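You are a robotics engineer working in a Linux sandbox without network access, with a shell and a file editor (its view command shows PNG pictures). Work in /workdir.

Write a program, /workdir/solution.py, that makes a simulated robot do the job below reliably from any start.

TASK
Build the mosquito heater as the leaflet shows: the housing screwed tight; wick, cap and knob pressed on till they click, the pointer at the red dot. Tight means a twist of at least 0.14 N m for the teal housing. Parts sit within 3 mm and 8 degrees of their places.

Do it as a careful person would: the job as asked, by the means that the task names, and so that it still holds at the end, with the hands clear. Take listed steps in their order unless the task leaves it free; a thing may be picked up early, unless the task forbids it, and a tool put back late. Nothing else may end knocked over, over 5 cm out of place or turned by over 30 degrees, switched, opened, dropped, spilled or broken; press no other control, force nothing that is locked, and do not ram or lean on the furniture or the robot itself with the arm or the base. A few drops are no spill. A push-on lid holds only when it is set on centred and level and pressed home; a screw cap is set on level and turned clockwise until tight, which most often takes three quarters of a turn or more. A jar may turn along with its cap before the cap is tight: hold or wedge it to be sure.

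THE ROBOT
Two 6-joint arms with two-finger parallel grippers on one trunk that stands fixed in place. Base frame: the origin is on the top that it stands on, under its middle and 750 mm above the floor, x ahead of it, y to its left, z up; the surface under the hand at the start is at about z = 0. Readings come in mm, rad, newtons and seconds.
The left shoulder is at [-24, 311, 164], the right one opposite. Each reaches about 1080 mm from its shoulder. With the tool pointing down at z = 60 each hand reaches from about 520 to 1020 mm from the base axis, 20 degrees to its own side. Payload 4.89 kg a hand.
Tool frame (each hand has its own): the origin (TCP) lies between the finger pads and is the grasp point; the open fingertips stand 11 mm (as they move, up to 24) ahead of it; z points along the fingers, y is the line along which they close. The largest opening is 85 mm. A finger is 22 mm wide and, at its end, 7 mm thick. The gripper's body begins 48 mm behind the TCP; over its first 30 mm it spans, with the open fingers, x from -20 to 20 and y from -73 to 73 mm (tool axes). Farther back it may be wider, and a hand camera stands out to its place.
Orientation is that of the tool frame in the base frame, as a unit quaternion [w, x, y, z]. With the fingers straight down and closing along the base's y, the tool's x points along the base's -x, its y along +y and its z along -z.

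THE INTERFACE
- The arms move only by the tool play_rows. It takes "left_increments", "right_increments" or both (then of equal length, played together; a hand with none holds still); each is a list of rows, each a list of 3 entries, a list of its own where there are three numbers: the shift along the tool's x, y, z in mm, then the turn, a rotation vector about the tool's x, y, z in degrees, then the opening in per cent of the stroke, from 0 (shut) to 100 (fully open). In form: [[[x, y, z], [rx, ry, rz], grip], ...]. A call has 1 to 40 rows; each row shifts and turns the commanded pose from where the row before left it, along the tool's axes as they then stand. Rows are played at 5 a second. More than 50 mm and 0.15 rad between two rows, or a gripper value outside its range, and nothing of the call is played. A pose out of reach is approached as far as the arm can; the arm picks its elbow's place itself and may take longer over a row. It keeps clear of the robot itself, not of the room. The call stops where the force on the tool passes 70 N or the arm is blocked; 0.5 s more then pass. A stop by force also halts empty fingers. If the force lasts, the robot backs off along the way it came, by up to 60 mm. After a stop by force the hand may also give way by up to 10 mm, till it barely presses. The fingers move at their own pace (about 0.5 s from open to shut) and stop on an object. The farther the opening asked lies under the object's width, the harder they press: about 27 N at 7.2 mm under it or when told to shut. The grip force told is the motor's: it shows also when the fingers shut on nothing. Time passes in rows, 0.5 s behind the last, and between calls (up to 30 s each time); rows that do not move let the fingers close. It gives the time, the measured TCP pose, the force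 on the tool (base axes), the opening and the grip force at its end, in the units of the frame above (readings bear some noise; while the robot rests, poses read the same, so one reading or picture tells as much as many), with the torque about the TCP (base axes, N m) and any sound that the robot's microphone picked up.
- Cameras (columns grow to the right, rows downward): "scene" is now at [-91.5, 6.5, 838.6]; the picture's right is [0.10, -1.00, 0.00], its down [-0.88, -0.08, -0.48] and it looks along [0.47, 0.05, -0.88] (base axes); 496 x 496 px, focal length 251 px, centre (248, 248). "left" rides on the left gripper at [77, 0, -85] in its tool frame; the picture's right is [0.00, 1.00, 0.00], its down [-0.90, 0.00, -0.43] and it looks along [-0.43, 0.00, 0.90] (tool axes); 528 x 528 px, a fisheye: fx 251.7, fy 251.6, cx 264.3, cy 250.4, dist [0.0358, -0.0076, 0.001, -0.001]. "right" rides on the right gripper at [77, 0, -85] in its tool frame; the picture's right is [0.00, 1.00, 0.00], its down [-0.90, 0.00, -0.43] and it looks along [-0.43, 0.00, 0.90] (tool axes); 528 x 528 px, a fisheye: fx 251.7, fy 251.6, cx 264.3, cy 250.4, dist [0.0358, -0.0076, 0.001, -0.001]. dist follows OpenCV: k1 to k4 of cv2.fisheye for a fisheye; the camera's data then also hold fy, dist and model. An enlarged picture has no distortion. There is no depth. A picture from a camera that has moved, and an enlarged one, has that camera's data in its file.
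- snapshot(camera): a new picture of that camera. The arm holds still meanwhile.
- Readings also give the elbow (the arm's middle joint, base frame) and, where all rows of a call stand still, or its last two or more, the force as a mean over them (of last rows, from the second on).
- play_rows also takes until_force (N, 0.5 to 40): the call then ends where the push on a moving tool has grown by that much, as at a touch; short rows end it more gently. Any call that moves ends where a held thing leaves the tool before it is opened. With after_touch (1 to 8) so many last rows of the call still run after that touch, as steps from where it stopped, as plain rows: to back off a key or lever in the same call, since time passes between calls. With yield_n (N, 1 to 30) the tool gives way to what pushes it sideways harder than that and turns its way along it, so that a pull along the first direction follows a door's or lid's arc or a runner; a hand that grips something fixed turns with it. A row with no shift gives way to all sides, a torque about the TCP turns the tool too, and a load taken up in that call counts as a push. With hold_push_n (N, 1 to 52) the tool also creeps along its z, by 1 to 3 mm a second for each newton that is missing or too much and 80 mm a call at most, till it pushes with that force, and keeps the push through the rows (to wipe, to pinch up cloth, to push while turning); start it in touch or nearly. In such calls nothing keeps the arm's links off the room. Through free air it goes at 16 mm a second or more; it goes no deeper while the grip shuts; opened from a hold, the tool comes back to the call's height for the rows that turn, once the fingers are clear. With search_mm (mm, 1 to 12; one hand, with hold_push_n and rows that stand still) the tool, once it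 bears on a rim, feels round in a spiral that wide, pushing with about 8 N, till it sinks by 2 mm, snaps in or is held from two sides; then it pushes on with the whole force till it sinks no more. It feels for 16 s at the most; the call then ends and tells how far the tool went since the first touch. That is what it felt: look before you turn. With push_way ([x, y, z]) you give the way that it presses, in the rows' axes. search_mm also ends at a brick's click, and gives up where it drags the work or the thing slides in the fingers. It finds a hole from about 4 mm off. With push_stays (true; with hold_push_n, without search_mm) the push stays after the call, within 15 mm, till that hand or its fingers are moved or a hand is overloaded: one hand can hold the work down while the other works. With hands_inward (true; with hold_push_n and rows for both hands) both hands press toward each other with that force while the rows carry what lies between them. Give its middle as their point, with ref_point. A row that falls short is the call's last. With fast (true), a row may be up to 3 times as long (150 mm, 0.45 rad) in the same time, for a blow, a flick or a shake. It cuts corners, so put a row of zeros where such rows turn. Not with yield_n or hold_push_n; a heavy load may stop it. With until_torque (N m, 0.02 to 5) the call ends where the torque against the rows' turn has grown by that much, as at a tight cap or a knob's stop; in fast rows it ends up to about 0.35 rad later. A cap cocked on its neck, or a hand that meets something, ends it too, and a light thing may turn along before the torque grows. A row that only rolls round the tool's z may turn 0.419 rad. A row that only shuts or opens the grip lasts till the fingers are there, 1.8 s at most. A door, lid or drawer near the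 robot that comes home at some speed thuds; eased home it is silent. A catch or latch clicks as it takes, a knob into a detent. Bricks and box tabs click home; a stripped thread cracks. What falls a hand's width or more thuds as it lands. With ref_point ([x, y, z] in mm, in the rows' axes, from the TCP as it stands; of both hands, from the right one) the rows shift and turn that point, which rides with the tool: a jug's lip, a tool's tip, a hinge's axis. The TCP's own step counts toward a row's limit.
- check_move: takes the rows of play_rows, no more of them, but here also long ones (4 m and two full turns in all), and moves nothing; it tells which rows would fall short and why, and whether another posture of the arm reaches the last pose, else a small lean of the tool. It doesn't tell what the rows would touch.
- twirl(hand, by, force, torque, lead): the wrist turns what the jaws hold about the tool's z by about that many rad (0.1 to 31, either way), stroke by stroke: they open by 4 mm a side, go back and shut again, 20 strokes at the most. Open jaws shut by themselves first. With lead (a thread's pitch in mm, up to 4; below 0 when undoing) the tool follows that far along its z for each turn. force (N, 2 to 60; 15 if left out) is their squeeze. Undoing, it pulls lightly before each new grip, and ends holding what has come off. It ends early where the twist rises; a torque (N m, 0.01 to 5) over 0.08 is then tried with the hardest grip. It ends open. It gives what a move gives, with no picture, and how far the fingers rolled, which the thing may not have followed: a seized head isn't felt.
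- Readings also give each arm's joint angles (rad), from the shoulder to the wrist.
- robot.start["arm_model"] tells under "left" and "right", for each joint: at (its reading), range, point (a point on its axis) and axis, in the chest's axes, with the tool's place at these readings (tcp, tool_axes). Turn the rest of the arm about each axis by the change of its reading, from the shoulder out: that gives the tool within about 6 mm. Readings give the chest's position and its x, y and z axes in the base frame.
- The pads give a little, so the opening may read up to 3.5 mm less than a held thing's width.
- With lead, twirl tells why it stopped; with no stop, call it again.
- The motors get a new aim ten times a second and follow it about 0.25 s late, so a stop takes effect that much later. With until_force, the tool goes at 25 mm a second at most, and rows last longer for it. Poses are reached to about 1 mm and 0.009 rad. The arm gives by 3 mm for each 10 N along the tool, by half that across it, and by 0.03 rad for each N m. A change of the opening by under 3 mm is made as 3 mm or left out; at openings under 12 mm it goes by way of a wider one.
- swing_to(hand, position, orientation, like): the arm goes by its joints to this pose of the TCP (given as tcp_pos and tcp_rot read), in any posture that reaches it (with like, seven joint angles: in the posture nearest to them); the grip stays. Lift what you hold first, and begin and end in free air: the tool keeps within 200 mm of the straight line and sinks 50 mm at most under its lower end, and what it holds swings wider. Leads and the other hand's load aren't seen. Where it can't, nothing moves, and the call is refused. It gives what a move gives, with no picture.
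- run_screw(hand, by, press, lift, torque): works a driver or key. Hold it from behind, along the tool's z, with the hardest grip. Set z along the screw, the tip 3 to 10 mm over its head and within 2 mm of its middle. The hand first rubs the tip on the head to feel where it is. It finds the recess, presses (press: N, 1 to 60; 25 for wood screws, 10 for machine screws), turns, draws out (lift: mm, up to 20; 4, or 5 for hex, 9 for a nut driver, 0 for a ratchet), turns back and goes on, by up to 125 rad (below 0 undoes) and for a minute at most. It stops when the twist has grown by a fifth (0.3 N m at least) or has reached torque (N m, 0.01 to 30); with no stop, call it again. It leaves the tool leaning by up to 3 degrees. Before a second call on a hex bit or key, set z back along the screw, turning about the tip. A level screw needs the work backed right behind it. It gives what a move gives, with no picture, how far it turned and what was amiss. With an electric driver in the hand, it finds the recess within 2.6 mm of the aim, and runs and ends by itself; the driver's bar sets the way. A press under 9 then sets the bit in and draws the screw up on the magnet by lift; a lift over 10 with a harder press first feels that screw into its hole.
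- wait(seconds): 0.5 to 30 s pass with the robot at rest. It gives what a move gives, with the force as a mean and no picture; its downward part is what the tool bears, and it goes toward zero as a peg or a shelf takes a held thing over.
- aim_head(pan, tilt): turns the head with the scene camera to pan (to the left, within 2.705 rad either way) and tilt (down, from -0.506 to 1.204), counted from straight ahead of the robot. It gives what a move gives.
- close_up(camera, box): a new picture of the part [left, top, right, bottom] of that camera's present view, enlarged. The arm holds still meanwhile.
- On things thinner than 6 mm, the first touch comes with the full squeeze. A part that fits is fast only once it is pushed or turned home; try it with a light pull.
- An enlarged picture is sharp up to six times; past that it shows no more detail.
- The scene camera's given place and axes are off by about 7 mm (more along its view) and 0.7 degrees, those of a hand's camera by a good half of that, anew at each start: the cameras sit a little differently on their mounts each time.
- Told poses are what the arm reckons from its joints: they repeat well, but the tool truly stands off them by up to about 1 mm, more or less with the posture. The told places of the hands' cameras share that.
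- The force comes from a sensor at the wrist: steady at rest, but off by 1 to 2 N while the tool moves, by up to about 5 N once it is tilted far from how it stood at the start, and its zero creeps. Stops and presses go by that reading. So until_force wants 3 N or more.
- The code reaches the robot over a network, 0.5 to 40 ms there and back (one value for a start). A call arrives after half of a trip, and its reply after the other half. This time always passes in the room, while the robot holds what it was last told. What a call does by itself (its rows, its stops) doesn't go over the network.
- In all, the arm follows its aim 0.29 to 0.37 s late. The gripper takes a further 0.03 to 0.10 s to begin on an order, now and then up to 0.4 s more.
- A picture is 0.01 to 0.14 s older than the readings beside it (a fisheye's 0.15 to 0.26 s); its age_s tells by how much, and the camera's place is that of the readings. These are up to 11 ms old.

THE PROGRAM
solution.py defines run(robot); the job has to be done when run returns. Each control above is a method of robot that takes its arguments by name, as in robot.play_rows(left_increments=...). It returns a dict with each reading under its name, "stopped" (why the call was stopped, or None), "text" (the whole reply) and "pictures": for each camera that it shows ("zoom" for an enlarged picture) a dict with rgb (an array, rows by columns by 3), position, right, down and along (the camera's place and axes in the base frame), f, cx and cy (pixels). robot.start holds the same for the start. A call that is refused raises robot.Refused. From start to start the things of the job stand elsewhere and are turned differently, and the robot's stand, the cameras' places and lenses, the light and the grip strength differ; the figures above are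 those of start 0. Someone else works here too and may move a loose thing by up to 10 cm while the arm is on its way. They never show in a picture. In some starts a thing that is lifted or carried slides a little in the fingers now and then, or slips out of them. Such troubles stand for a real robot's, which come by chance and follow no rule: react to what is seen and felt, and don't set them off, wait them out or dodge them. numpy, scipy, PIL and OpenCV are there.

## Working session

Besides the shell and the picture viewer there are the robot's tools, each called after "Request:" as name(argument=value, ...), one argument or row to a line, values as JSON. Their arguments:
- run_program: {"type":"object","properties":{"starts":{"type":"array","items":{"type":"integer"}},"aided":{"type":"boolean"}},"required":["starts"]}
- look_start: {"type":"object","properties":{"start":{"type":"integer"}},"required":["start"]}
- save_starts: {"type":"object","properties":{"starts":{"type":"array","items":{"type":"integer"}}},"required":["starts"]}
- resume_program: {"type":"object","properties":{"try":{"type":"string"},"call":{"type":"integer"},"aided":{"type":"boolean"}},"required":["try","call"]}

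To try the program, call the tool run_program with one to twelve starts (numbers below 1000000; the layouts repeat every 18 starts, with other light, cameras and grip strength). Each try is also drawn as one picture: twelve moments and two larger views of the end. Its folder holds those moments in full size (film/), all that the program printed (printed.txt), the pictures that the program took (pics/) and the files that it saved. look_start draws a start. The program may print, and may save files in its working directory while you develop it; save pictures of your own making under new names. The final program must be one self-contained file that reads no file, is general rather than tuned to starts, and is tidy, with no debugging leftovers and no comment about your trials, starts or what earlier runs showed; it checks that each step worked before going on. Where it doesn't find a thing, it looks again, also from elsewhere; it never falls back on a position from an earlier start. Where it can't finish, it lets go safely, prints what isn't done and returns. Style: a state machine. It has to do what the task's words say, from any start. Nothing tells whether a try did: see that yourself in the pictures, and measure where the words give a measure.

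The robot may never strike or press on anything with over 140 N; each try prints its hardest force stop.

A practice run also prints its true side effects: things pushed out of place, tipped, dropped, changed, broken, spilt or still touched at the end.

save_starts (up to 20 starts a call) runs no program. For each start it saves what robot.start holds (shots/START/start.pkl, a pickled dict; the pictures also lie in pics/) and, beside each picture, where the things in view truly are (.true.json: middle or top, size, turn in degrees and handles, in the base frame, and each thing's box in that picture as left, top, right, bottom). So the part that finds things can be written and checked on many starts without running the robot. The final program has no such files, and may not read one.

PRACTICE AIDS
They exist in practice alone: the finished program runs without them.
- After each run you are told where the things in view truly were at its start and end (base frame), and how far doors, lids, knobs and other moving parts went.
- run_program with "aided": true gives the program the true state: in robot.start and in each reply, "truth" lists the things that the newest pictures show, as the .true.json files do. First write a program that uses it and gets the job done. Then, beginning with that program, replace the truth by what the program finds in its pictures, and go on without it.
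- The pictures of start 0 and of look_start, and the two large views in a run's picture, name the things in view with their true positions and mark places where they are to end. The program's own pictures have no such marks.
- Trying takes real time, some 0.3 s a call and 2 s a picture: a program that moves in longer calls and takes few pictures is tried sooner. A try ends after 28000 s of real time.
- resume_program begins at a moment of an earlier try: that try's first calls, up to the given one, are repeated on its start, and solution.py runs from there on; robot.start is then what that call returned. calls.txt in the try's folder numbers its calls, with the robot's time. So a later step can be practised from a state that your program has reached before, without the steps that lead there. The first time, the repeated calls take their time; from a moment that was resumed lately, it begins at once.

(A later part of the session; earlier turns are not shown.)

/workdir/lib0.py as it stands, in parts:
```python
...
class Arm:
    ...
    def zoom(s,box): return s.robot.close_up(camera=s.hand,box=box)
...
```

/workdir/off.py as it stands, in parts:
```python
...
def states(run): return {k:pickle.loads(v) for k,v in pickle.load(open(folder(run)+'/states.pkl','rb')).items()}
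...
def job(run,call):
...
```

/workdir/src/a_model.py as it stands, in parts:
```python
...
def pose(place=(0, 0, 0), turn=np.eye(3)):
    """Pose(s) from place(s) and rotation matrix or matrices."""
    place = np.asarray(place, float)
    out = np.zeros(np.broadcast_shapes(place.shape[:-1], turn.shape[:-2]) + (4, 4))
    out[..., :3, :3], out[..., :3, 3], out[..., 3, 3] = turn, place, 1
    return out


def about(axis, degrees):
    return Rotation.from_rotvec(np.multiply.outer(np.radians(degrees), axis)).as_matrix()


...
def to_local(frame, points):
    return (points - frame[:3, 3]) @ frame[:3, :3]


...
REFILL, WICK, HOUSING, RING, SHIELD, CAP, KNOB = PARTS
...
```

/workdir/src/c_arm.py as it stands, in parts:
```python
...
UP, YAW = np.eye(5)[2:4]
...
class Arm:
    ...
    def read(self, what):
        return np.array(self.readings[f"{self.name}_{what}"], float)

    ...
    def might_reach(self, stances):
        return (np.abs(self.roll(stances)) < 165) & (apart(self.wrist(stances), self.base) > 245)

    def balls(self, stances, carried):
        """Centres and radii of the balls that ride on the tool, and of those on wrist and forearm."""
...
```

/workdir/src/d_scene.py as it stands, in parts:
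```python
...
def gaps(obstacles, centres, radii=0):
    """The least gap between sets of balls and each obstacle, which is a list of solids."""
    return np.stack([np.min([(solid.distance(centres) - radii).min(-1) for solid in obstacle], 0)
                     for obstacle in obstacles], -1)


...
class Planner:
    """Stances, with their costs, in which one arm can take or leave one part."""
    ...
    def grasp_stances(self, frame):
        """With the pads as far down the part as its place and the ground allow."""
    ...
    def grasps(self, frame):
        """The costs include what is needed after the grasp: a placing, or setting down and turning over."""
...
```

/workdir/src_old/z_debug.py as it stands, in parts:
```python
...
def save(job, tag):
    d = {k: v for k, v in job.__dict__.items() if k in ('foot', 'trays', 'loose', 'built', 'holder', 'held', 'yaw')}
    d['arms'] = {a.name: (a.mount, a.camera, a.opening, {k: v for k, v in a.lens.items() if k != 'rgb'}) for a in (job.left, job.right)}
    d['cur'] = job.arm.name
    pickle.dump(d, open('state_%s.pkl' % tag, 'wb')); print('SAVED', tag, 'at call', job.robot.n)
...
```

Request:
run_program(
  starts=[218,219,220,221,222,223,224,226,227,228,229,232],
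)

```text
start 218: the program ran to its end; ended at 710 s after 380 calls; force stops 0; side effects: none; picture: runs/026_start218/film.png
truly, at the start (base frame, mm): heater foot middle [137.0, 17.0, 19.0], turned -96.0 degrees; yellow refill middle [34.0, 227.0, 33.0], turned -92.0 degrees; clay heating ring middle [42.0, -99.0, 10.0], turned 178.0 degrees; heat shield middle [42.0, -251.0, 14.0], turned -90.0 degrees; teal housing middle [109.0, 210.0, 42.0], turned -92.0 degrees; vented cap middle [117.0, -185.0, 20.0], turned -90.0 degrees; timer knob middle [117.0, -260.0, 13.0], turned -20.0 degrees; red t-shirt middle [552.0, 140.0, 23.0], its own corners (two of the hem, then the upper outer ends) [[636.0, 108.0, 7.0], [553.0, 95.0, 26.0], [521.0, 188.0, 6.0], [629.0, 24.0, 6.0]], the middle of its top edge [461.0, 146.0, 8.0], 25% lying open; laundry tray middle [560.0, -10.0, 20.0], turned -90.0 degrees; yellow long-sleeved t-shirt middle [565.0, -156.0, 24.0], its own corners (two of the hem, then the upper outer ends) [[627.0, -116.0, 9.0], [631.0, -156.0, 6.0], [601.0, -235.0, 8.0], [488.0, -148.0, 6.0]], the middle of its top edge [589.0, -238.0, 6.0], 18% lying open; heater leaflet middle [310.0, -10.0, 133.0], turned -90.0 degrees; folded teal t-shirt middle [305.0, -598.0, 31.0], turned -89.0 degrees; folded teal t-shirt middle [314.0, -593.0, 10.0], turned -91.0 degrees; heater parts tray middle [82.0, -216.0, 6.0], turned -90.0 degrees
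truly, at the end (base frame, mm): heater foot middle [136.0, 17.0, 19.0], turned -99.0 degrees; clay heating ring middle [141.0, 51.0, 107.0], turned -158.0 degrees; wick middle [142.0, 51.0, 74.0], turned -108.0 degrees; teal housing middle [141.0, 50.0, 62.0], turned -95.0 degrees; vented cap middle [141.0, 50.0, 110.0], turned -60.0 degrees; timer knob middle [135.0, -67.0, 8.0], turned -28.0 degrees; heater leaflet middle [310.0, -10.0, 133.0], turned -90.0 degrees; refill tray middle [73.0, 191.0, 27.0], turned -92.0 degrees; heater parts tray middle [82.0, -216.0, 6.0], turned -90.0 degrees
knob, carry: it is no longer between the fingers
Not done: knob.

start 219: the program ran to its end; ended at 524 s after 297 calls; force stops 0; side effects: none; picture: runs/026_start219/film.png
truly, at the start (base frame, mm): heater foot middle [98.0, -36.0, 19.0], turned -95.0 degrees; yellow refill middle [9.0, 215.0, 33.0], turned -97.0 degrees; clay heating ring middle [56.0, -192.0, 13.0], turned -89.0 degrees; heat shield middle [58.0, -267.0, 14.0], turned -89.0 degrees; wick middle [0.0, 141.0, 48.0], turned -97.0 degrees; teal housing middle [82.0, 191.0, 42.0], turned -97.0 degrees; vented cap middle [131.0, -200.0, 20.0], turned -89.0 degrees; timer knob middle [133.0, -275.0, 13.0], turned -19.0 degrees; heater leaflet middle [310.0, -10.0, 133.0], turned -90.0 degrees; folded teal t-shirt middle [305.0, -598.0, 31.0], turned -89.0 degrees; folded teal t-shirt middle [314.0, -593.0, 10.0], turned -91.0 degrees; laundry tray middle [560.0, -10.0, 20.0], turned -90.0 degrees; yellow long-sleeved t-shirt middle [565.0, -156.0, 24.0], its own corners (two of the hem, then the upper outer ends) [[627.0, -116.0, 9.0], [631.0, -156.0, 6.0], [601.0, -235.0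, 8.0], [488.0, -148.0, 6.0]], the middle of its top edge [589.0, -238.0, 6.0], 18% lying open; red t-shirt middle [552.0, 140.0, 23.0], its own corners (two of the hem, then the upper outer ends) [[636.0, 108.0, 7.0], [553.0, 95.0, 26.0], [521.0, 188.0, 6.0], [629.0, 24.0, 6.0]], the middle of its top edge [461.0, 146.0, 8.0], 25% lying open
truly, at the end (base frame, mm): heater foot middle [133.0, -35.0, 19.0], turned -98.0 degrees; yellow refill middle [139.0, -1.0, 52.0], turned -115.0 degrees; clay heating ring middle [138.0, -2.0, 107.0], turned 35.0 degrees; heat shield middle [138.0, -2.0, 108.0], turned -133.0 degrees; wick middle [139.0, -1.0, 74.0], turned -162.0 degrees; teal housing middle [138.0, -1.0, 62.0], turned -100.0 degrees; vented cap middle [138.0, -1.0, 110.0], turned -58.0 degrees; timer knob middle [128.0, -75.0, 32.0], turned -97.0 degrees; heater leaflet middle [310.0, -10.0, 133.0], turned -90.0 degrees; heater parts tray middle [97.0, -231.0, 6.0], turned -89.0 degrees; refill tray middle [44.0, 176.0, 27.0], turned -97.0 degrees
ring, approach: it is not where it was seen
The heater is built.

start 220: the program ran to its end; ended at 490 s after 288 calls; force stops 0; side effects: none; picture: runs/026_start220/film.png
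truly, at the start (base frame, mm): heater foot middle [109.0, -23.0, 19.0], turned -105.0 degrees; yellow refill middle [6.0, 256.0, 33.0], turned -95.0 degrees; clay heating ring middle [52.0, -181.0, 13.0], turned -88.0 degrees; teal housing middle [79.0, 234.0, 42.0], turned -95.0 degrees; vented cap middle [127.0, -189.0, 20.0], turned -88.0 degrees; timer knob middle [129.0, -264.0, 13.0], turned -18.0 degrees; heater leaflet middle [309.0, -1.0, 133.0], turned -90.0 degrees; yellow long-sleeved t-shirt middle [565.0, -156.0, 24.0], its own corners (two of the hem, then the upper outer ends) [[627.0, -116.0, 9.0], [631.0, -157.0, 6.0], [601.0, -235.0, 8.0], [488.0, -148.0, 6.0]], the middle of its top edge [589.0, -239.0, 6.0], 18% lying open; laundry tray middle [560.0, -10.0, 20.0], turned -90.0 degrees; red t-shirt middle [552.0, 140.0, 23.0], its own corners (two of the hem, then the upper outer ends) [[636.0, 108.0, 7.0], [553.0, 95.0, 26.0], [521.0, 187.0, 6.0], [629.0, 24.0, 6.0]], the middle of its top edge [461.0, 146.0, 8.0], 25% lying open
truly, at the end (base frame, mm): heater foot middle [127.0, -22.0, 19.0], turned -109.0 degrees; teal housing middle [138.0, 10.0, 62.0], turned -99.0 degrees; vented cap middle [138.0, 10.0, 110.0], turned -58.0 degrees; timer knob middle [114.0, -60.0, 32.0], turned -109.0 degrees; heater leaflet middle [309.0, -1.0, 133.0], turned -90.0 degrees; heater parts tray middle [93.0, -220.0, 6.0], turned -88.0 degrees; refill tray middle [42.0, 218.0, 27.0], turned -95.0 degrees
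The heater is built.

start 221: the program ran to its end; ended at 824 s after 427 calls; force stops 0; side effects: none; picture: runs/026_start221/film.png
truly, at the start (base frame, mm): heater foot middle [113.0, -7.0, 19.0], turned -89.0 degrees; yellow refill middle [28.0, 239.0, 33.0], turned -92.0 degrees; clay heating ring middle [5.0, -199.0, 13.0], turned -83.0 degrees; heat shield middle [14.0, -274.0, 14.0], turned -83.0 degrees; wick middle [26.0, 164.0, 48.0], turned -92.0 degrees; teal housing middle [102.0, 222.0, 42.0], turned -92.0 degrees; vented cap middle [81.0, -200.0, 20.0], turned -83.0 degrees; timer knob middle [89.0, -275.0, 13.0], turned -13.0 degrees; folded teal t-shirt middle [305.0, -598.0, 31.0], turned -89.0 degrees; folded teal t-shirt middle [314.0, -593.0, 10.0], turned -91.0 degrees; heater leaflet middle [310.0, -10.0, 133.0], turned -90.0 degrees; yellow long-sleeved t-shirt middle [565.0, -156.0, 24.0], its own corners (two of the hem, then the upper outer ends) [[627.0, -116.0, 9.0], [631.0, -156.0, 6.0], [601.0, -235.0, 8.0], [488.0, -148.0, 6.0]], the middle of its top edge [589.0, -238.0, 6.0], 18% lying open; laundry tray middle [560.0, -10.0, 20.0], turned -90.0 degrees; red t-shirt middle [552.0, 140.0, 23.0], its own corners (two of the hem, then the upper outer ends) [[636.0, 108.0, 7.0], [553.0, 95.0, 26.0], [521.0, 188.0, 6.0], [629.0, 24.0, 6.0]], the middle of its top edge [461.0, 146.0, 8.0], 25% lying open
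truly, at the end (base frame, mm): heater foot middle [132.0, 0.0, 19.0], turned -96.0 degrees; yellow refill middle [136.0, 34.0, 52.0], turned -68.0 degrees; clay heating ring middle [136.0, 34.0, 107.0], turned -53.0 degrees; heat shield middle [136.0, 34.0, 108.0], turned 127.0 degrees; teal housing middle [136.0, 34.0, 62.0], turned -97.0 degrees; vented cap middle [136.0, 34.0, 110.0], turned -124.0 degrees; timer knob middle [128.0, -40.0, 32.0], turned -95.0 degrees; heater leaflet middle [310.0, -10.0, 133.0], turned -90.0 degrees; heater parts tray middle [49.0, -234.0, 6.0], turned -83.0 degrees; refill tray middle [67.0, 203.0, 27.0], turned -92.0 degrees
wick, carry: it is no longer between the fingers
wick, carry: it is no longer between the fingers
housing, approach: it is not where it was seen
The heater is built.

start 222: the program ran to its end; ended at 514 s after 302 calls; force stops 0; side effects: none; picture: runs/026_start222/film.png
truly, at the start (base frame, mm): heater foot middle [125.0, -22.0, 19.0], turned -90.0 degrees; yellow refill middle [33.0, 264.0, 33.0], turned -96.0 degrees; heat shield middle [31.0, -237.0, 14.0], turned -91.0 degrees; teal housing middle [106.0, 241.0, 42.0], turned -96.0 degrees; vented cap middle [107.0, -173.0, 20.0], turned -91.0 degrees; timer knob middle [106.0, -248.0, 13.0], turned -21.0 degrees; laundry tray middle [560.0, -10.0, 20.0], turned -90.0 degrees; red t-shirt middle [552.0, 140.0, 23.0], its own corners (two of the hem, then the upper outer ends) [[636.0, 108.0, 7.0], [553.0, 95.0, 26.0], [521.0, 187.0, 6.0], [629.0, 24.0, 6.0]], the middle of its top edge [461.0, 146.0, 8.0], 25% lying open; yellow long-sleeved t-shirt middle [565.0, -156.0, 24.0], its own corners (two of the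 hem, then the upper outer ends) [[627.0, -116.0, 9.0], [631.0, -157.0, 6.0], [601.0, -235.0, 8.0], [488.0, -148.0, 6.0]], the middle of its top edge [589.0, -239.0, 6.0], 18% lying open; heater leaflet middle [309.0, -1.0, 133.0], turned -90.0 degrees
truly, at the end (base frame, mm): heater foot middle [135.0, -22.0, 19.0], turned -95.0 degrees; teal housing middle [138.0, 12.0, 62.0], turned -104.0 degrees; vented cap middle [138.0, 12.0, 110.0], turned -121.0 degrees; timer knob middle [131.0, -62.0, 32.0], turned -95.0 degrees; heater leaflet middle [309.0, -1.0, 133.0], turned -90.0 degrees; heater parts tray middle [71.0, -203.0, 6.0], turned -91.0 degrees; refill tray middle [70.0, 225.0, 27.0], turned -96.0 degrees
The heater is built.

start 223: the program ran to its end; ended at 593 s after 343 calls; force stops 0; side effects: none; picture: runs/026_start223/film.png
truly, at the start (base frame, mm): heater foot middle [125.0, -9.0, 19.0], turned -89.0 degrees; yellow refill middle [0.0, 232.0, 33.0], turned -90.0 degrees; clay heating ring middle [16.0, -158.0, 13.0], turned -94.0 degrees; heat shield middle [11.0, -233.0, 14.0], turned -94.0 degrees; teal housing middle [75.0, 217.0, 42.0], turned -90.0 degrees; vented cap middle [91.0, -173.0, 20.0], turned -94.0 degrees; timer knob middle [86.0, -248.0, 13.0], turned -24.0 degrees; yellow long-sleeved t-shirt middle [565.0, -156.0, 24.0], its own corners (two of the hem, then the upper outer ends) [[627.0, -116.0, 9.0], [631.0, -156.0, 6.0], [601.0, -235.0, 8.0], [488.0, -148.0, 6.0]], the middle of its top edge [589.0, -238.0, 6.0], 18% lying open; laundry tray middle [560.0, -10.0, 20.0], turned -90.0 degrees; heater leaflet middle [310.0, -10.0, 133.0], turned -90.0 degrees; red t-shirt middle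 [552.0, 140.0, 23.0], its own corners (two of the hem, then the upper outer ends) [[636.0, 108.0, 7.0], [553.0, 95.0, 26.0], [521.0, 188.0, 6.0], [629.0, 24.0, 6.0]], the middle of its top edge [461.0, 146.0, 8.0], 25% lying open; folded teal t-shirt middle [305.0, -598.0, 31.0], turned -89.0 degrees; folded teal t-shirt middle [314.0, -593.0, 10.0], turned -91.0 degrees
truly, at the end (base frame, mm): heater foot middle [121.0, -6.0, 19.0], turned -89.0 degrees; teal housing middle [121.0, 28.0, 62.0], turned -93.0 degrees; vented cap middle [121.0, 28.0, 110.0], turned -49.0 degrees; timer knob middle [122.0, -46.0, 32.0], turned -88.0 degrees; heater leaflet middle [310.0, -10.0, 133.0], turned -90.0 degrees; heater parts tray middle [54.0, -201.0, 6.0], turned -94.0 degrees; refill tray middle [40.0, 197.0, 27.0], turned -90.0 degrees
housing, approach: it is not where it was seen
The heater is built.

start 224: the program ran to its end; ended at 488 s after 280 calls; force stops 0; side effects: none; picture: runs/026_start224/film.png
truly, at the start (base frame, mm): heater foot middle [130.0, -32.0, 19.0], turned -89.0 degrees; clay heating ring middle [10.0, -184.0, 13.0], turned -90.0 degrees; heat shield middle [10.0, -259.0, 14.0], turned -90.0 degrees; wick middle [72.0, 168.0, 48.0], turned -90.0 degrees; teal housing middle [148.0, 227.0, 42.0], turned -90.0 degrees; vented cap middle [85.0, -194.0, 20.0], turned -90.0 degrees; timer knob middle [85.0, -269.0, 13.0], turned -20.0 degrees; heater leaflet middle [310.0, -10.0, 133.0], turned -90.0 degrees; laundry tray middle [560.0, -10.0, 20.0], turned -90.0 degrees; yellow long-sleeved t-shirt middle [565.0, -156.0, 24.0], its own corners (two of the hem, then the upper outer ends) [[627.0,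 -116.0, 9.0], [631.0, -156.0, 6.0], [601.0, -235.0, 8.0], [488.0, -148.0, 6.0]], the middle of its top edge [589.0, -238.0, 6.0], 18% lying open; red t-shirt middle [552.0, 140.0, 23.0], its own corners (two of the hem, then the upper outer ends) [[636.0, 108.0, 7.0], [553.0, 95.0, 26.0], [521.0, 188.0, 6.0], [629.0, 24.0, 6.0]], the middle of its top edge [461.0, 146.0, 8.0], 25% lying open; folded teal t-shirt middle [305.0, -598.0, 31.0], turned -89.0 degrees; folded teal t-shirt middle [314.0, -593.0, 10.0], turned -91.0 degrees
truly, at the end (base frame, mm): heater foot middle [127.0, -37.0, 19.0], turned -91.0 degrees; teal housing middle [128.0, -3.0, 62.0], turned -93.0 degrees; vented cap middle [128.0, -3.0, 110.0], turned -59.0 degrees; timer knob middle [126.0, -77.0, 32.0], turned -91.0 degrees; heater leaflet middle [310.0, -10.0, 133.0], turned -90.0 degrees; heater parts tray middle [50.0, -224.0, 6.0], turned -90.0 degrees; refill tray middle [112.0, 207.0, 27.0], turned -90.0 degrees
The heater is built.

start 226: the program ran to its end; ended at 563 s after 315 calls; force stops 0; side effects: none; picture: runs/026_start226/film.png
truly, at the start (base frame, mm): heater foot middle [136.0, -11.0, 19.0], turned -90.0 degrees; yellow refill middle [61.0, 242.0, 33.0], turned -100.0 degrees; clay heating ring middle [111.0, -109.0, 8.0], turned 88.0 degrees; heat shield middle [50.0, -245.0, 14.0], turned -90.0 degrees; wick middle [48.0, 168.0, 48.0], turned -100.0 degrees; teal housing middle [132.0, 215.0, 42.0], turned -100.0 degrees; vented cap middle [125.0, -180.0, 20.0], turned -90.0 degrees; timer knob middle [125.0, -255.0, 13.0], turned -20.0 degrees; red t-shirt middle [552.0, 140.0, 23.0], its own corners (two of the hem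, then the upper outer ends) [[636.0, 108.0, 7.0], [553.0, 95.0, 26.0], [521.0, 188.0, 6.0], [629.0, 24.0, 6.0]], the middle of its top edge [461.0, 146.0, 8.0], 25% lying open; laundry tray middle [560.0, -10.0, 20.0], turned -90.0 degrees; yellow long-sleeved t-shirt middle [565.0, -156.0, 24.0], its own corners (two of the hem, then the upper outer ends) [[627.0, -116.0, 9.0], [631.0, -156.0, 6.0], [601.0, -235.0, 8.0], [488.0, -148.0, 6.0]], the middle of its top edge [589.0, -238.0, 6.0], 18% lying open; heater leaflet middle [310.0, -10.0, 133.0], turned -90.0 degrees; folded teal t-shirt middle [305.0, -598.0, 31.0], turned -89.0 degrees; folded teal t-shirt middle [314.0, -593.0, 10.0], turned -91.0 degrees; heater parts tray middle [90.0, -210.0, 6.0], turned -90.0 degrees
truly, at the end (base frame, mm): heater foot middle [131.0, -5.0, 19.0], turned -99.0 degrees; teal housing middle [136.0, 28.0, 62.0], turned -110.0 degrees; vented cap middle [136.0, 28.0, 110.0], turned -120.0 degrees; timer knob middle [124.0, -45.0, 32.0], turned -95.0 degrees; heater leaflet middle [310.0, -10.0, 133.0], turned -90.0 degrees; heater parts tray middle [90.0, -210.0, 6.0], turned -90.0 degrees; refill tray middle [94.0, 201.0, 27.0], turned -100.0 degrees
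Not done: wick (fast, but not seen to sit right).

start 227: the program ran to its end; ended at 500 s after 289 calls; force stops 0; side effects: none; picture: runs/026_start227/film.png
truly, at the start (base frame, mm): heater foot middle [117.0, -13.0, 19.0], turned -87.0 degrees; yellow refill middle [50.0, 242.0, 33.0], turned -100.0 degrees; clay heating ring middle [5.0, -151.0, 13.0], turned -89.0 degrees; heat shield middle [6.0, -226.0, 14.0], turned -89.0 degrees; wick middle [37.0, 168.0, 48.0], turned -100.0 degrees; teal housing middle [121.0, 214.0, 42.0], turned -100.0 degrees; vented cap middle [80.0, -160.0, 20.0], turned -89.0 degrees; timer knob middle [81.0, -235.0, 13.0], turned -19.0 degrees; heater leaflet middle [310.0, -10.0, 133.0], turned -90.0 degrees; laundry tray middle [560.0, -10.0, 20.0], turned -90.0 degrees; yellow long-sleeved t-shirt middle [565.0, -156.0, 24.0], its own corners (two of the hem, then the upper outer ends) [[627.0, -116.0, 9.0], [631.0, -156.0, 6.0], [601.0, -235.0, 8.0], [488.0, -148.0, 6.0]], the middle of its top edge [589.0, -238.0, 6.0], 18% lying open; folded teal t-shirt middle [305.0, -598.0, 31.0], turned -89.0 degrees; folded teal t-shirt middle [314.0, -593.0, 10.0], turned -91.0 degrees; red t-shirt middle [552.0, 140.0, 23.0], its own corners (two of the hem, then the upper outer ends) [[636.0, 108.0, 7.0], [553.0, 95.0, 26.0], [521.0, 188.0, 6.0], [629.0, 24.0, 6.0]], the middle of its top edge [461.0, 146.0, 8.0], 25% lying open
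truly, at the end (base frame, mm): heater foot middle [136.0, -12.0, 19.0], turned -88.0 degrees; yellow refill middle [135.0, 23.0, 52.0], turned -56.0 degrees; clay heating ring middle [136.0, 22.0, 107.0], turned -17.0 degrees; heat shield middle [135.0, 22.0, 108.0], turned -44.0 degrees; wick middle [135.0, 23.0, 74.0], turned -101.0 degrees; teal housing middle [135.0, 22.0, 62.0], turned -103.0 degrees; vented cap middle [135.0, 22.0, 110.0], turned -59.0 degrees; timer knob middle [137.0, -52.0, 32.0], turned -87.0 degrees; heater leaflet middle [310.0, -10.0, 133.0], turned -90.0 degrees; heater parts tray middle [45.0, -191.0, 6.0], turned -89.0 degrees; refill tray middle [83.0, 202.0, 27.0], turned -100.0 degrees
housing, insert: it is no longer between the fingers
The heater is built.

start 228: the simulator could not run this start; take another

start 229: the program ran to its end; ended at 508 s after 286 calls; force stops 0; side effects: none; picture: runs/026_start229/film.png
truly, at the start (base frame, mm): heater foot middle [102.0, 1.0, 19.0], turned -85.0 degrees; yellow refill middle [7.0, 233.0, 33.0], turned -91.0 degrees; heat shield middle [37.0, -261.0, 14.0], turned -87.0 degrees; teal housing middle [81.0, 216.0, 42.0], turned -91.0 degrees; vented cap middle [108.0, -192.0, 20.0], turned -87.0 degrees; timer knob middle [112.0, -267.0, 13.0], turned -17.0 degrees; heater leaflet middle [310.0, -10.0, 133.0], turned -90.0 degrees; laundry tray middle [560.0, -10.0, 20.0], turned -90.0 degrees; folded teal t-shirt middle [305.0, -598.0, 31.0], turned -89.0 degrees; yellow long-sleeved t-shirt middle [565.0, -156.0, 24.0], its own corners (two of the hem, then the upper outer ends) [[627.0, -116.0, 9.0], [631.0, -156.0, 6.0], [601.0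, -235.0, 8.0], [488.0, -148.0, 6.0]], the middle of its top edge [589.0, -238.0, 6.0], 18% lying open; folded teal t-shirt middle [314.0, -593.0, 10.0], turned -91.0 degrees; red t-shirt middle [552.0, 140.0, 23.0], its own corners (two of the hem, then the upper outer ends) [[636.0, 108.0, 7.0], [553.0, 95.0, 26.0], [521.0, 188.0, 6.0], [629.0, 24.0, 6.0]], the middle of its top edge [461.0, 146.0, 8.0], 25% lying open
truly, at the end (base frame, mm): heater foot middle [137.0, 3.0, 19.0], turned -87.0 degrees; teal housing middle [136.0, 37.0, 62.0], turned -93.0 degrees; vented cap middle [136.0, 37.0, 110.0], turned -57.0 degrees; timer knob middle [139.0, -37.0, 32.0], turned -88.0 degrees; heater leaflet middle [310.0, -10.0, 133.0], turned -90.0 degrees; heater parts tray middle [75.0, -224.0, 6.0], turned -87.0 degrees; refill tray middle [46.0, 196.0, 27.0], turned -91.0 degrees
The heater is built.

start 232: the program ran to its end; ended at 519 s after 323 calls; force stops 0; side effects: none; picture: runs/026_start232/film.png
truly, at the start (base frame, mm): heater foot middle [106.0, -18.0, 19.0], turned -90.0 degrees; yellow refill middle [68.0, 207.0, 33.0], turned -90.0 degrees; clay heating ring middle [13.0, -202.0, 13.0], turned -87.0 degrees; heat shield middle [17.0, -277.0, 14.0], turned -87.0 degrees; wick middle [68.0, 132.0, 48.0], turned -90.0 degrees; teal housing middle [143.0, 193.0, 42.0], turned -90.0 degrees; vented cap middle [88.0, -208.0, 20.0], turned -87.0 degrees; timer knob middle [92.0, -283.0, 13.0], turned -17.0 degrees; heater leaflet middle [310.0, -10.0, 133.0], turned -90.0 degrees; folded teal t-shirt middle [305.0, -598.0, 31.0], turned -89.0 degrees; yellow long-sleeved t-shirt middle [565.0, -156.0, 24.0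], its own corners (two of the hem, then the upper outer ends) [[627.0, -116.0, 9.0], [631.0, -156.0, 6.0], [601.0, -235.0, 8.0], [488.0, -148.0, 6.0]], the middle of its top edge [589.0, -238.0, 6.0], 18% lying open; laundry tray middle [560.0, -10.0, 20.0], turned -90.0 degrees; folded teal t-shirt middle [314.0, -593.0, 10.0], turned -91.0 degrees; red t-shirt middle [552.0, 140.0, 23.0], its own corners (two of the hem, then the upper outer ends) [[636.0, 108.0, 7.0], [553.0, 95.0, 26.0], [521.0, 188.0, 6.0], [629.0, 24.0, 6.0]], the middle of its top edge [461.0, 146.0, 8.0], 25% lying open
truly, at the end (base frame, mm): heater foot middle [169.0, -27.0, 19.0], turned -98.0 degrees; clay heating ring middle [174.0, 7.0, 107.0], turned -132.0 degrees; teal housing middle [173.0, 7.0, 62.0], turned -99.0 degrees; vented cap middle [173.0, 7.0, 110.0], turned -57.0 degrees; timer knob middle [163.0, -67.0, 32.0], turned -97.0 degrees; heater leaflet middle [310.0, -10.0, 133.0], turned -90.0 degrees; heater parts tray middle [55.0, -240.0, 6.0], turned -87.0 degrees; refill tray middle [108.0, 173.0, 27.0], turned -90.0 degrees
refill, make_room: the foot is not where it was seen
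The heater is built.
```

View /workdir/runs/026_start218/film.png

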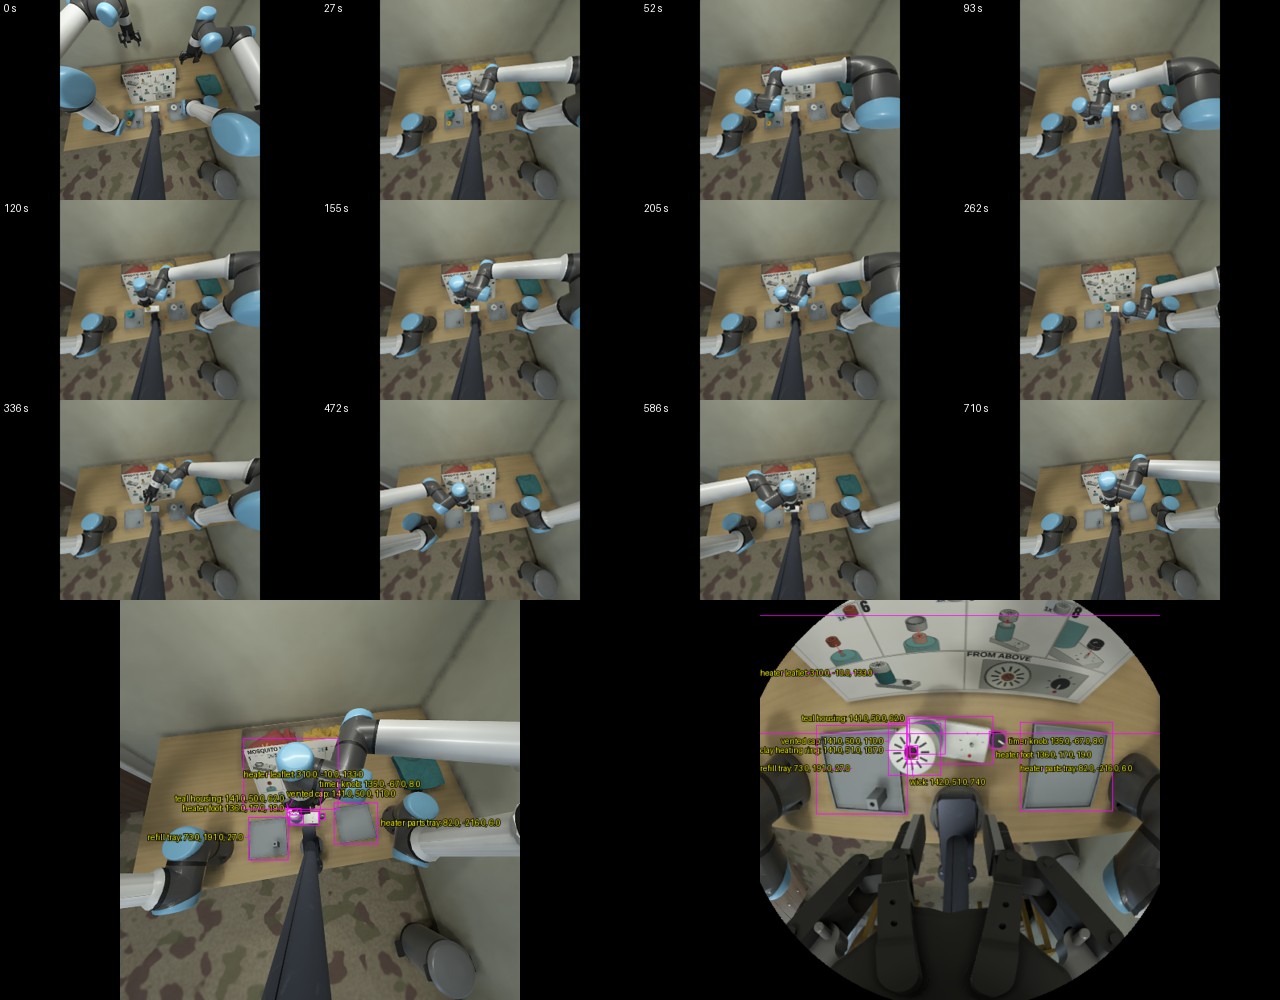

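```bash
cd /workdir && sed -n '255,380p' runs/026_start218/calls.txt | cut -c1-170; ls runs/026_start218 runs/026_start218/pics | tail -50; cat off.py; cat src/z_debug.py
```

```text
255 464.3 s close_up
256 465.0 s close_up
257 467.5 s play_rows
258 467.5 s close_up
259 468.3 s close_up
260 470.0 s play_rows
261 472.1 s play_rows
262 474.2 s play_rows
263 475.7 s play_rows
264 476.9 s play_rows
265 478.4 s play_rows
266 480.5 s play_rows
267 480.5 s close_up
268 482.4 s play_rows
269 482.4 s check_move
270 485.5 s play_rows
271 485.5 s close_up
272 486.7 s close_up
273 488.9 s play_rows
274 492.4 s check_move
275 497.7 s play_rows
276 497.7 s close_up
277 499.3 s play_rows
278 501.6 s play_rows
279 503.0 s play_rows
280 504.9 s play_rows
281 504.9 s close_up
282 505.6 s check_move
283 510.0 s play_rows
284 511.5 s play_rows
285 513.3 s play_rows
286 515.0 s play_rows
287 515.0 s check_move
288 517.7 s play_rows
289 517.7 s close_up
290 518.1 s close_up
291 520.3 s play_rows
292 526.0 s play_rows
293 530.7 s play_rows
294 532.4 s play_rows
295 532.4 s check_move
296 535.0 s play_rows
297 535.1 s close_up
298 535.5 s close_up
299 537.3 s play_rows
300 543.0 s play_rows
301 547.7 s play_rows
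302 549.4 s play_rows
303 549.4 s check_move
304 552.1 s play_rows
305 552.1 s close_up
306 552.4 s close_up
307 554.7 s play_rows
308 560.4 s play_rows
309 565.1 s play_rows
310 566.6 s play_rows
311 566.6 s check_move
312 569.3 s play_rows
313 569.3 s close_up
314 569.7 s close_up
315 571.9 s play_rows
316 577.6 s play_rows
317 582.2 s play_rows
318 583.7 s play_rows
319 583.8 s check_move
320 586.4 s play_rows
321 586.4 s close_up
322 586.9 s close_up
323 588.9 s play_rows
324 594.6 s play_rows
325 599.2 s play_rows
326 600.9 s play_rows
327 601.0 s check_move
328 603.4 s play_rows
329 603.4 s close_up
330 603.9 s close_up
331 606.0 s play_rows
332 611.7 s play_rows
333 616.4 s play_rows
334 618.1 s play_rows
335 618.1 s check_move
336 620.8 s play_rows
337 620.8 s close_up
338 621.3 s close_up
339 623.3 s play_rows
340 629.0 s play_rows
341 633.7 s play_rows
342 635.1 s play_rows
343 635.2 s check_move
344 637.8 s play_rows
345 637.8 s close_up
346 638.3 s close_up
347 640.4 s play_rows
348 646.1 s play_rows
349 650.7 s play_rows
350 652.4 s play_rows
351 652.4 s check_move
352 655.1 s play_rows
353 655.1 s close_up
354 655.5 s close_up
355 657.5 s play_rows
356 663.2 s play_rows
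357 667.9 s play_rows
358 669.3 s play_rows
359 669.4 s check_move
360 672.0 s play_rows
361 672.0 s close_up
362 672.3 s close_up
363 674.3 s play_rows
364 680.0 s play_rows
365 684.6 s play_rows
366 686.3 s play_rows
367 686.3 s check_move
368 689.0 s play_rows
369 689.0 s close_up
370 689.5 s close_up
371 691.4 s play_rows
372 697.1 s play_rows
373 701.8 s play_rows
374 703.3 s play_rows
375 703.3 s check_move
376 705.8 s play_rows
377 705.8 s close_up
378 706.2 s close_up
379 708.1 s play_rows
380 709.8 s play_rows
322_zoom.json
322_zoom.png
330_zoom.json
330_zoom.png
331_zoom.json
331_zoom.png
339_zoom.json
339_zoom.png
340_zoom.json
340_zoom.png
347_zoom.json
347_zoom.png
348_zoom.json
348_zoom.png
356_zoom.json
356_zoom.png
357_zoom.json
357_zoom.png
365_zoom.json
365_zoom.png
366_zoom.json
366_zoom.png
373_zoom.json
373_zoom.png
374_zoom.json
374_zoom.png
382_zoom.json
382_zoom.png
383_zoom.json
383_zoom.png
390_zoom.json
390_zoom.png
391_zoom.json
391_zoom.png
399_zoom.json
399_zoom.png
400_zoom.json
400_zoom.png
407_zoom.json
407_zoom.png
408_zoom.json
408_zoom.png
416_zoom.json
416_zoom.png
417_zoom.json
417_zoom.png
424_zoom.json
424_zoom.png
425_zoom.json
425_zoom.png
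import pickle,glob,json,time,sys
exec(''.join(open(f).read() for f in sorted(glob.glob('src/[a-e]_*.py'))))
from PIL import Image
np.set_printoptions(precision=2,suppress=True,linewidth=170)
def folder(run): return glob.glob('runs/%s*'%run)[0]
def states(run): return {k:pickle.loads(v) for k,v in pickle.load(open(folder(run)+'/states.pkl','rb')).items()}
class Fake:
    Refused=KeyError
def job(run,call):
    d=states(run)[call]; r=Fake(); r.start={'arm_model':{h:{'point':[a['base']]} for h,a in d['arms'].items()},'pictures':{}}
    for h,a in d['arms'].items():
        a['lens']['rgb']=np.zeros((528,528,3)); r.start['pictures'][h]=a['lens']
        r.start.update({h+'_tcp_pos':a['aim'][:3,3]-a['bias'],h+'_tcp_rot':np.roll(Rotation.from_matrix(a['aim'][:3,:3]).as_quat(),1),h+'_grip_width':a['opening'] or PARTS[min(d['built'],6)].width})
    j=Job(r)
    for a in (j.arm,j.idle_arm): a.__dict__.update(d['arms'][a.name])
    if j.arm.name!=d['cur']: j.arm,j.idle_arm=j.idle_arm,j.arm
    j.__dict__.update(d['job']); j.scene.__dict__.update(d['scene'])
    j.scene.loose={p:d['loose'][p.name] for p in PARTS if p.name in d['loose']}; j.scene.built=PARTS[:d['built']]
    return j
def vw(run,i,mount):
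    p=sorted(glob.glob(folder(run)+'/pics/*zoom.png'),key=lambda p:int(p.split('/')[-1].split('_')[0]))[i-1]
    d=json.load(open(p[:-3]+'json')); d['rgb']=np.array(Image.open(p).convert('RGB')); return View(d,mount)
def overlay(view,shape,frame,k=2,col=(255,255,0),gamma=1):
    im=cv2.resize((255*(view.rgb/255)**gamma).astype(np.uint8),None,fx=k,fy=k,interpolation=cv2.INTER_CUBIC)
    p,t,v=outline(shape,frame[None],view.eye,3); px,_=drawn(view,frame,p[0],t[0])
    for x,y in px[v[0]]: cv2.circle(im,(int(round((x+.5)*k-.5)),int(round((y+.5)*k-.5))),1,col,-1)
    return im
def ft(f): return '%s lean %.1f hd %.1f/%.1f s %.2f/%.2f' % (f.frame[:3, 3], lean(f.frame), heading(f.frame[:3, 0]), heading(f.frame[:3, 2]), f.score, f.support)
def put(ims,n=3):
    ims=list(ims)+[ims[0]*0]*(-len(ims)%n)
    Image.fromarray(np.vstack([np.hstack(ims[i:i+n]) for i in range(0,len(ims),n)])).save('/tmp/m.png')


# ---- development logging
import pickle, traceback, time
np.set_printoptions(precision=2, suppress=True, linewidth=170)
class Logged:
    def __init__(s, robot, n=0): s.r, s.start, s.Refused, s.n = robot, robot.start, robot.Refused, n
    def __getattr__(s, name):
        def call(**kw):
            r = getattr(s.r, name)(**kw); s.n += 1
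            if name == 'check_move' and 'fall short' in r['text']: print('  #%d check:' % s.n, len(list(kw.values())[0]), r['text'].replace('\n', ' ')[:150])
            if 'clock' in r:
                h = kw.get('hand') or ('left' if 'left_increments' in kw else 'right')
                opts = {k: v for k, v in kw.items() if 'increments' not in k and k != 'push_way'}
                extra = [l for l in r['text'].split('\n') if not l.startswith(('left_', 'right_', 'chest', 'head', 'clock', 'truth', 'left joints', 'right joints'))]
                extra = [e for e in extra if e.strip()]
                if set(opts) - {'until_force'} or extra or r['stopped'] or np.linalg.norm(r[h + '_ft_force']) > 5:
                    print('  #%d %s' % (s.n, h[0]), r[h + '_tcp_pos'], 'F', r[h + '_ft_force'], 'Tz', r[h + '_ft_torque'][2], 'w', r[h + '_grip_width'], r[h + '_finger_force'], *opts.values(), *[e.replace('; the commanded pose now lies on the row\'s line, as far along as the tool got', '').replace('the force on the tool changed by as much as was asked','touch') for e in extra])
            return r
        return call
def ft(f): return '%s lean %.1f hd %.1f/%.1f s %.2f/%.2f' % (f.frame[:3, 3], lean(f.frame), heading(f.frame[:3, 0]), heading(f.frame[:3, 2]), f.score, f.support)
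VIEWS = []
def _wrap(owner, name, after):
    get = owner.get if isinstance(owner, dict) else lambda n: getattr(owner, n)
    f = get(name)
    def g(*a, **k):
        r = f(*a, **k); after(r, *a); return r
    if isinstance(owner, dict): owner[name] = g
    else: setattr(owner, name, g)
G = globals()
_wrap(Arm, 'look', lambda v, a, *_: VIEWS.append(v.told))
_wrap(G, 'fit_loose', lambda f, v, p, *_: print('  v%d loose' % len(VIEWS), p.name, ft(f)))
for _n in ('find_foot', 'find_tray', 'find_leaflet'): _wrap(G, _n, lambda f, *_, n=_n: print('  v%d' % len(VIEWS), n, ft(f)))
_wrap(Arm, 'calibrate', lambda f, a, *_: print('  mount', a.mount[:3, 3], Rotation.from_matrix(a.mount[:3, :3]).as_rotvec(degrees=True), 'cam', a.camera[:3, 3], 'bias', a.bias, None if f is None else f[:3, 3]))
_wrap(Job, 'take_stock', lambda r, *_: print('  stock', *['%s %s %.2f' % (p.name, np.round(f.frame[:2, 3]), f.score) for p, f in r]))
_wrap(Job, 'hover', lambda r, j, s, c, *_: print('  hover', r, j.target, '%.0f' % c.min(initial=np.inf), np.isfinite(c).sum()))
LAST = []
_conv = Fit.convinces
def _c(s, *a): LAST[:] = [s]; return _conv(s, *a)
Fit.convinces = _c
_wrap(Job, 'measure_foot', lambda r, j: print('  v%d foot' % len(VIEWS), r, ft(LAST[0])))
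_wrap(Job, 'measure_dial', lambda r, j: print('  v%d dial' % len(VIEWS), point_of(LAST[0].frame, SHAFT), ft(LAST[0])))
_mh = Job.sees_held
def _m(j):
    old = j.held
    try: return _mh(j)
    finally:
        if j.held is not None: print('  v%d held' % len(VIEWS), j.held[:3, 3], 'd', (j.held - old)[:3, 3], 'tilt %.1f s %.2f/%.2f' % (righting_pitch(j.held), LAST[0].score, LAST[0].support), 'at', to_local(j.scene.seat(j.part, 0), (j.arm.frame @ j.held)[:3, 3]))
Job.sees_held = _m
_wrap(Job, 'lower', lambda r, j, *_: print('  lowered', r, to_local(j.scene.seat(j.part, 0), (j.arm.frame @ j.held)[:3, 3]), 'hd %.1f' % heading((np.linalg.inv(j.scene.seat(j.part, 0)) @ j.arm.frame @ j.held)[:3, 0])))
STATES = {}
def _state(name):
    f = getattr(Job, name)
    def g(j):
        print('%s %s %s call %d t %.0f cpu %.0f' % (name.upper(), j.part.name, j.arm.name, j.robot.n, j.arm.readings['clock'], time.process_time()), flush=True)
        s = j.scene
        STATES[j.robot.n] = pickle.dumps(dict(state=name.upper(), cur=j.arm.name, job={k: getattr(j, k) for k in ('held', 'target', 'setbacks', 'room_made')},
            scene={k: getattr(s, k) for k in ('leaflet', 'foot', 'trays', 'holders')}, loose={p.name: f for p, f in s.loose.items()}, built=len(s.built),
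            arms={a.name: dict({k: getattr(a, k) for k in ('mount', 'camera', 'opening', 'bias', 'calibrated', 'aim', 'aim_known', 'clicked', 'base')}, lens={k: v for k, v in a.lens.items() if k != 'rgb'}) for a in (j.arm, j.idle_arm)}))
        pickle.dump(STATES, open('states.pkl', 'wb'))
        return f(j)
    setattr(Job, name, g)
for _s in State:
    if _s is not State.END: _state(_s.name.lower())
def restore(robot, blob, n):
    d = pickle.loads(blob); robot = Logged(robot, n + 1); robot.start = dict(robot.r.wait(seconds=0.5))
    robot.start['arm_model'] = {h: {'point': [d['arms'][h]['base']]} for h in d['arms']}
    for h in d['arms']: d['arms'][h]['lens']['rgb'] = np.zeros((528, 528, 3))
    robot.start['pictures'] = {h: d['arms'][h]['lens'] for h in d['arms']}
    j = Job(robot)
    for a in (j.arm, j.idle_arm): a.__dict__.update(d['arms'][a.name])
    if j.arm.name != d['cur']: j.arm, j.idle_arm = j.idle_arm, j.arm
    j.__dict__.update(d['job']); j.scene.__dict__.update(d['scene'])
    j.scene.loose = {p: d['loose'][p.name] for p in PARTS if p.name in d['loose']}; j.scene.built = PARTS[:d['built']]
    return j, State[d['state']]
def go_on(j, state):
    first = [True]; ca = j.change_arm
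    def entry():
        if first: first.clear(); return state
        return ca()
    j.change_arm = entry; j.run()
def run(robot):
    if 'BLOB' in G: go_on(*restore(robot, BLOB, CALL))
    else: Job(Logged(robot)).run()
```

```bash
cd /workdir && ls runs | tail -30; python3 - <<'E'
exec(open('off.py').read())
st=states('020_start102'); k=[c for c,d in st.items() if d['built']==6 and d['state']=='APPROACH'][0]
j=job('020_start102',k)
R=about(Z,-99); j.scene.foot=pose(np.array([136,17,0])-R@np.array([34,0,0]),R)
j.scene.trays={1:pose((73,191,0),about(Z,-2)),-1:pose((82,-216,0))}
fr=pose((135,-67,0),about(Z,-28-90))
j.scene.loose={KNOB:fr}
print(to_local(j.scene.foot,fr[:3,3]))
for arm in (j.arm,j.idle_arm):
    p=Planner(j.scene,arm,KNOB)
    s=p.grasp_stances(fr); 
    gap=np.min([gaps(p.obstacles,*arm.balls(s+z*UP,p.hand)) for z in (0,12,28,50)],0)
    for i in np.argsort(-gap.min(1))[:8]: print(arm.name,s[i],gap[i],arm.might_reach(s[i]))
    print(np.sort(p.grasps(fr)[1])[:5])
E
python3 - <<'E'
from PIL import Image
import glob
ps=sorted(glob.glob('/workdir/runs/026_start218/pics/*zoom.png'),key=lambda p:int(p.split('/')[-1].split('_')[0]))[-4:]
im=Image.new('RGB',(1056,1056))
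for i,p in enumerate(ps): im.paste(Image.open(p).resize((528,528)),(i%2*528,i//2*528))
im.save('/tmp/m.png')
E
```

```text
020_start104
020_start105
020_start107
020_start108
020_start109
020_start113
020_start117
021_start113
022_start0
022_start1
022_start3
022_start4
022_start6
022_start7
022_start8
022_start9
023_start4
024_start0
025_start4
026_start218
026_start219
026_start220
026_start221
026_start222
026_start223
026_start224
026_start226
026_start227
026_start229
026_start232
[117.12  12.15   0.  ]
left [135.  -67.   26.8 255.    0. ] [  3.    10.97 198.03 180.02  40.92 148.31 184.16  45.61   0.6 ] True
left [135.  -67.   26.8 270.    0. ] [  3.    25.11 198.03 182.11  41.16 150.67 179.9   52.     0.48] True
left [134.54 -68.72  27.58  75.    -8.  ] [  2.94  21.56 221.2  200.8   41.7  142.86 180.1   45.47  -0.15] True
left [134.54 -68.72  27.58 255.     8.  ] [  2.94  21.56 221.2  165.55  41.7  152.62 193.1   45.47  -0.15] True
left [135.   -65.22  27.58 270.    -8.  ] [  2.94  13.08 173.32 197.63  41.25 135.53 165.32  51.03  -0.41] True
left [135.   -68.78  27.58  90.    -8.  ] [  2.94  34.37 222.69 201.64  41.24 141.81 169.78  50.29  -0.48] True
left [135.   -68.78  27.58 270.     8.  ] [  2.94  34.37 222.69 168.16  41.24 157.13 195.24  50.29  -0.48] True
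left [135.46 -65.28  27.58 255.    -8.  ] [  2.94   4.07 175.7  196.05  40.61 135.44 172.37  45.18  -0.5 ] True
[1974.01     inf     inf     inf     inf]
right [ 135.   -67.    26.8 -105.     0. ] [  3.    10.97 349.99  96.31  40.92 148.31 184.16  45.61   0.6 ] True
right [135.  -67.   26.8 -90.    0. ] [  3.    25.11 348.99  96.31  41.16 150.67 179.9   52.     0.48] True
right [ 134.54  -68.72   27.58 -285.     -8.  ] [  2.94  21.56 333.98  60.78  41.7  142.86 180.1   45.47  -0.15] True
right [ 134.54  -68.72   27.58 -105.      8.  ] [  2.94  21.56 364.64  60.78  41.7  152.62 193.1   45.47  -0.15] True
right [135.   -65.22  27.58 -90.    -8.  ] [  2.94  13.08 331.64 131.05  41.25 135.53 165.32  51.03  -0.41] True
right [ 135.    -68.78   27.58 -270.     -8.  ] [  2.94  34.37 328.66  61.93  41.24 141.81 169.78  50.29  -0.48] True
right [135.   -68.78  27.58 -90.     8.  ] [  2.94  34.37 364.91  61.93  41.24 157.13 195.24  50.29  -0.48] True
right [ 135.46  -65.28   27.58 -105.     -8.  ] [  2.94   4.07 334.55 132.04  40.61 135.44 172.37  45.18  -0.5 ] True
[1959.01     inf     inf     inf     inf]
```

View /tmp/m.png

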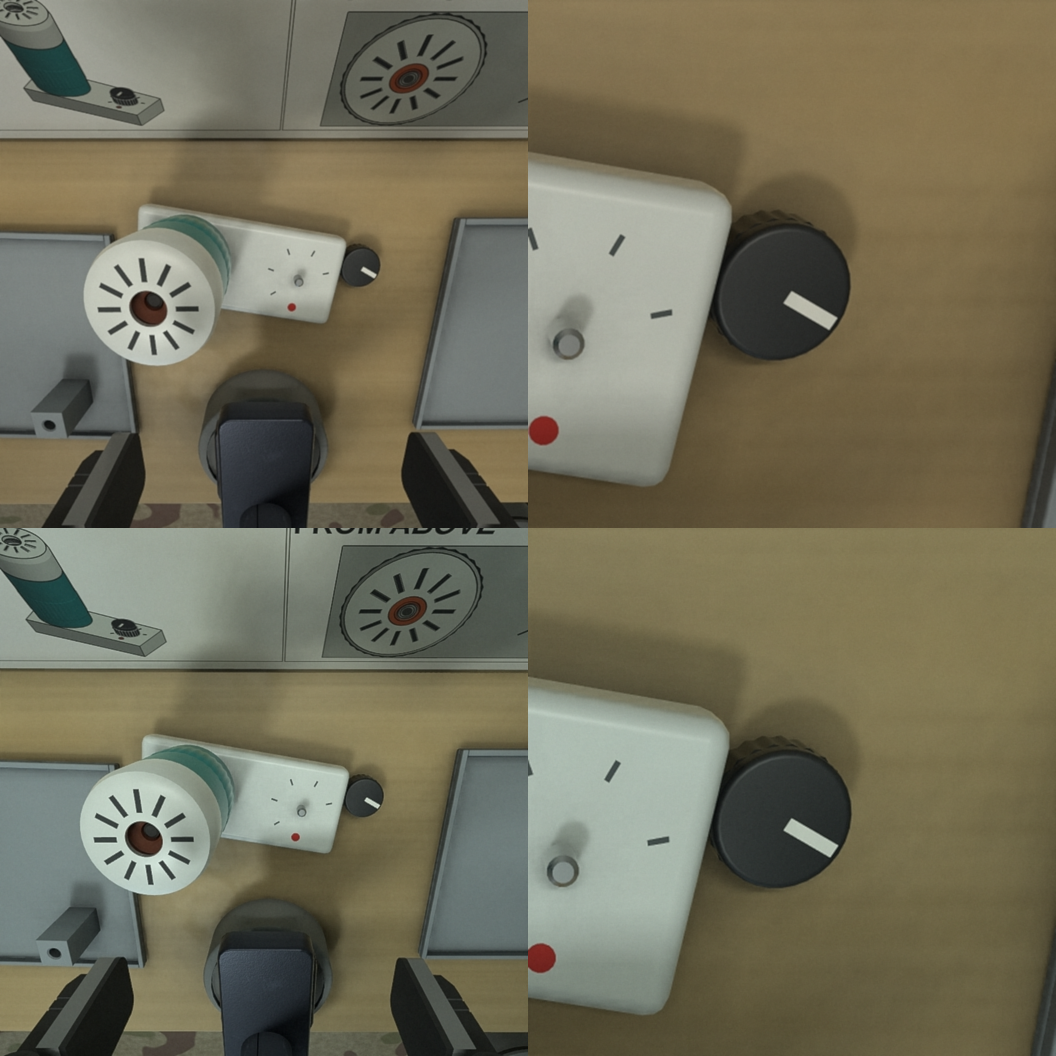

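```bash
cd /workdir && cat > sheet.py <<'E'
import sys,glob
from PIL import Image,ImageDraw
run,a,b=sys.argv[1],int(sys.argv[2]),int(sys.argv[3]); n=int(sys.argv[4]) if len(sys.argv)>4 else 6; out=sys.argv[5] if len(sys.argv)>5 else '/tmp/m.png'
ps=sorted(glob.glob(glob.glob('/workdir/runs/%s*'%run)[0]+'/pics/*zoom.png'),key=lambda p:int(p.split('/')[-1].split('_')[0]))
sel=list(enumerate(ps,1))[a-1:b]; s=1320//n
im=Image.new('RGB',(n*s,s*((len(sel)+n-1)//n)))
for k,(i,p) in enumerate(sel):
    im.paste(Image.open(p).resize((s,s)),(k%n*s,k//n*s)); ImageDraw.Draw(im).text((k%n*s+3,k//n*s+3),'v%d %s'%(i,p.split('/')[-1][:3]),fill=(255,255,0))
im.save(out)
E
python3 sheet.py 026_start221 19 54 6 /tmp/m.png; python3 sheet.py 026_start226 17 28 4 /tmp/m2.png
```

```text
(no output)
```

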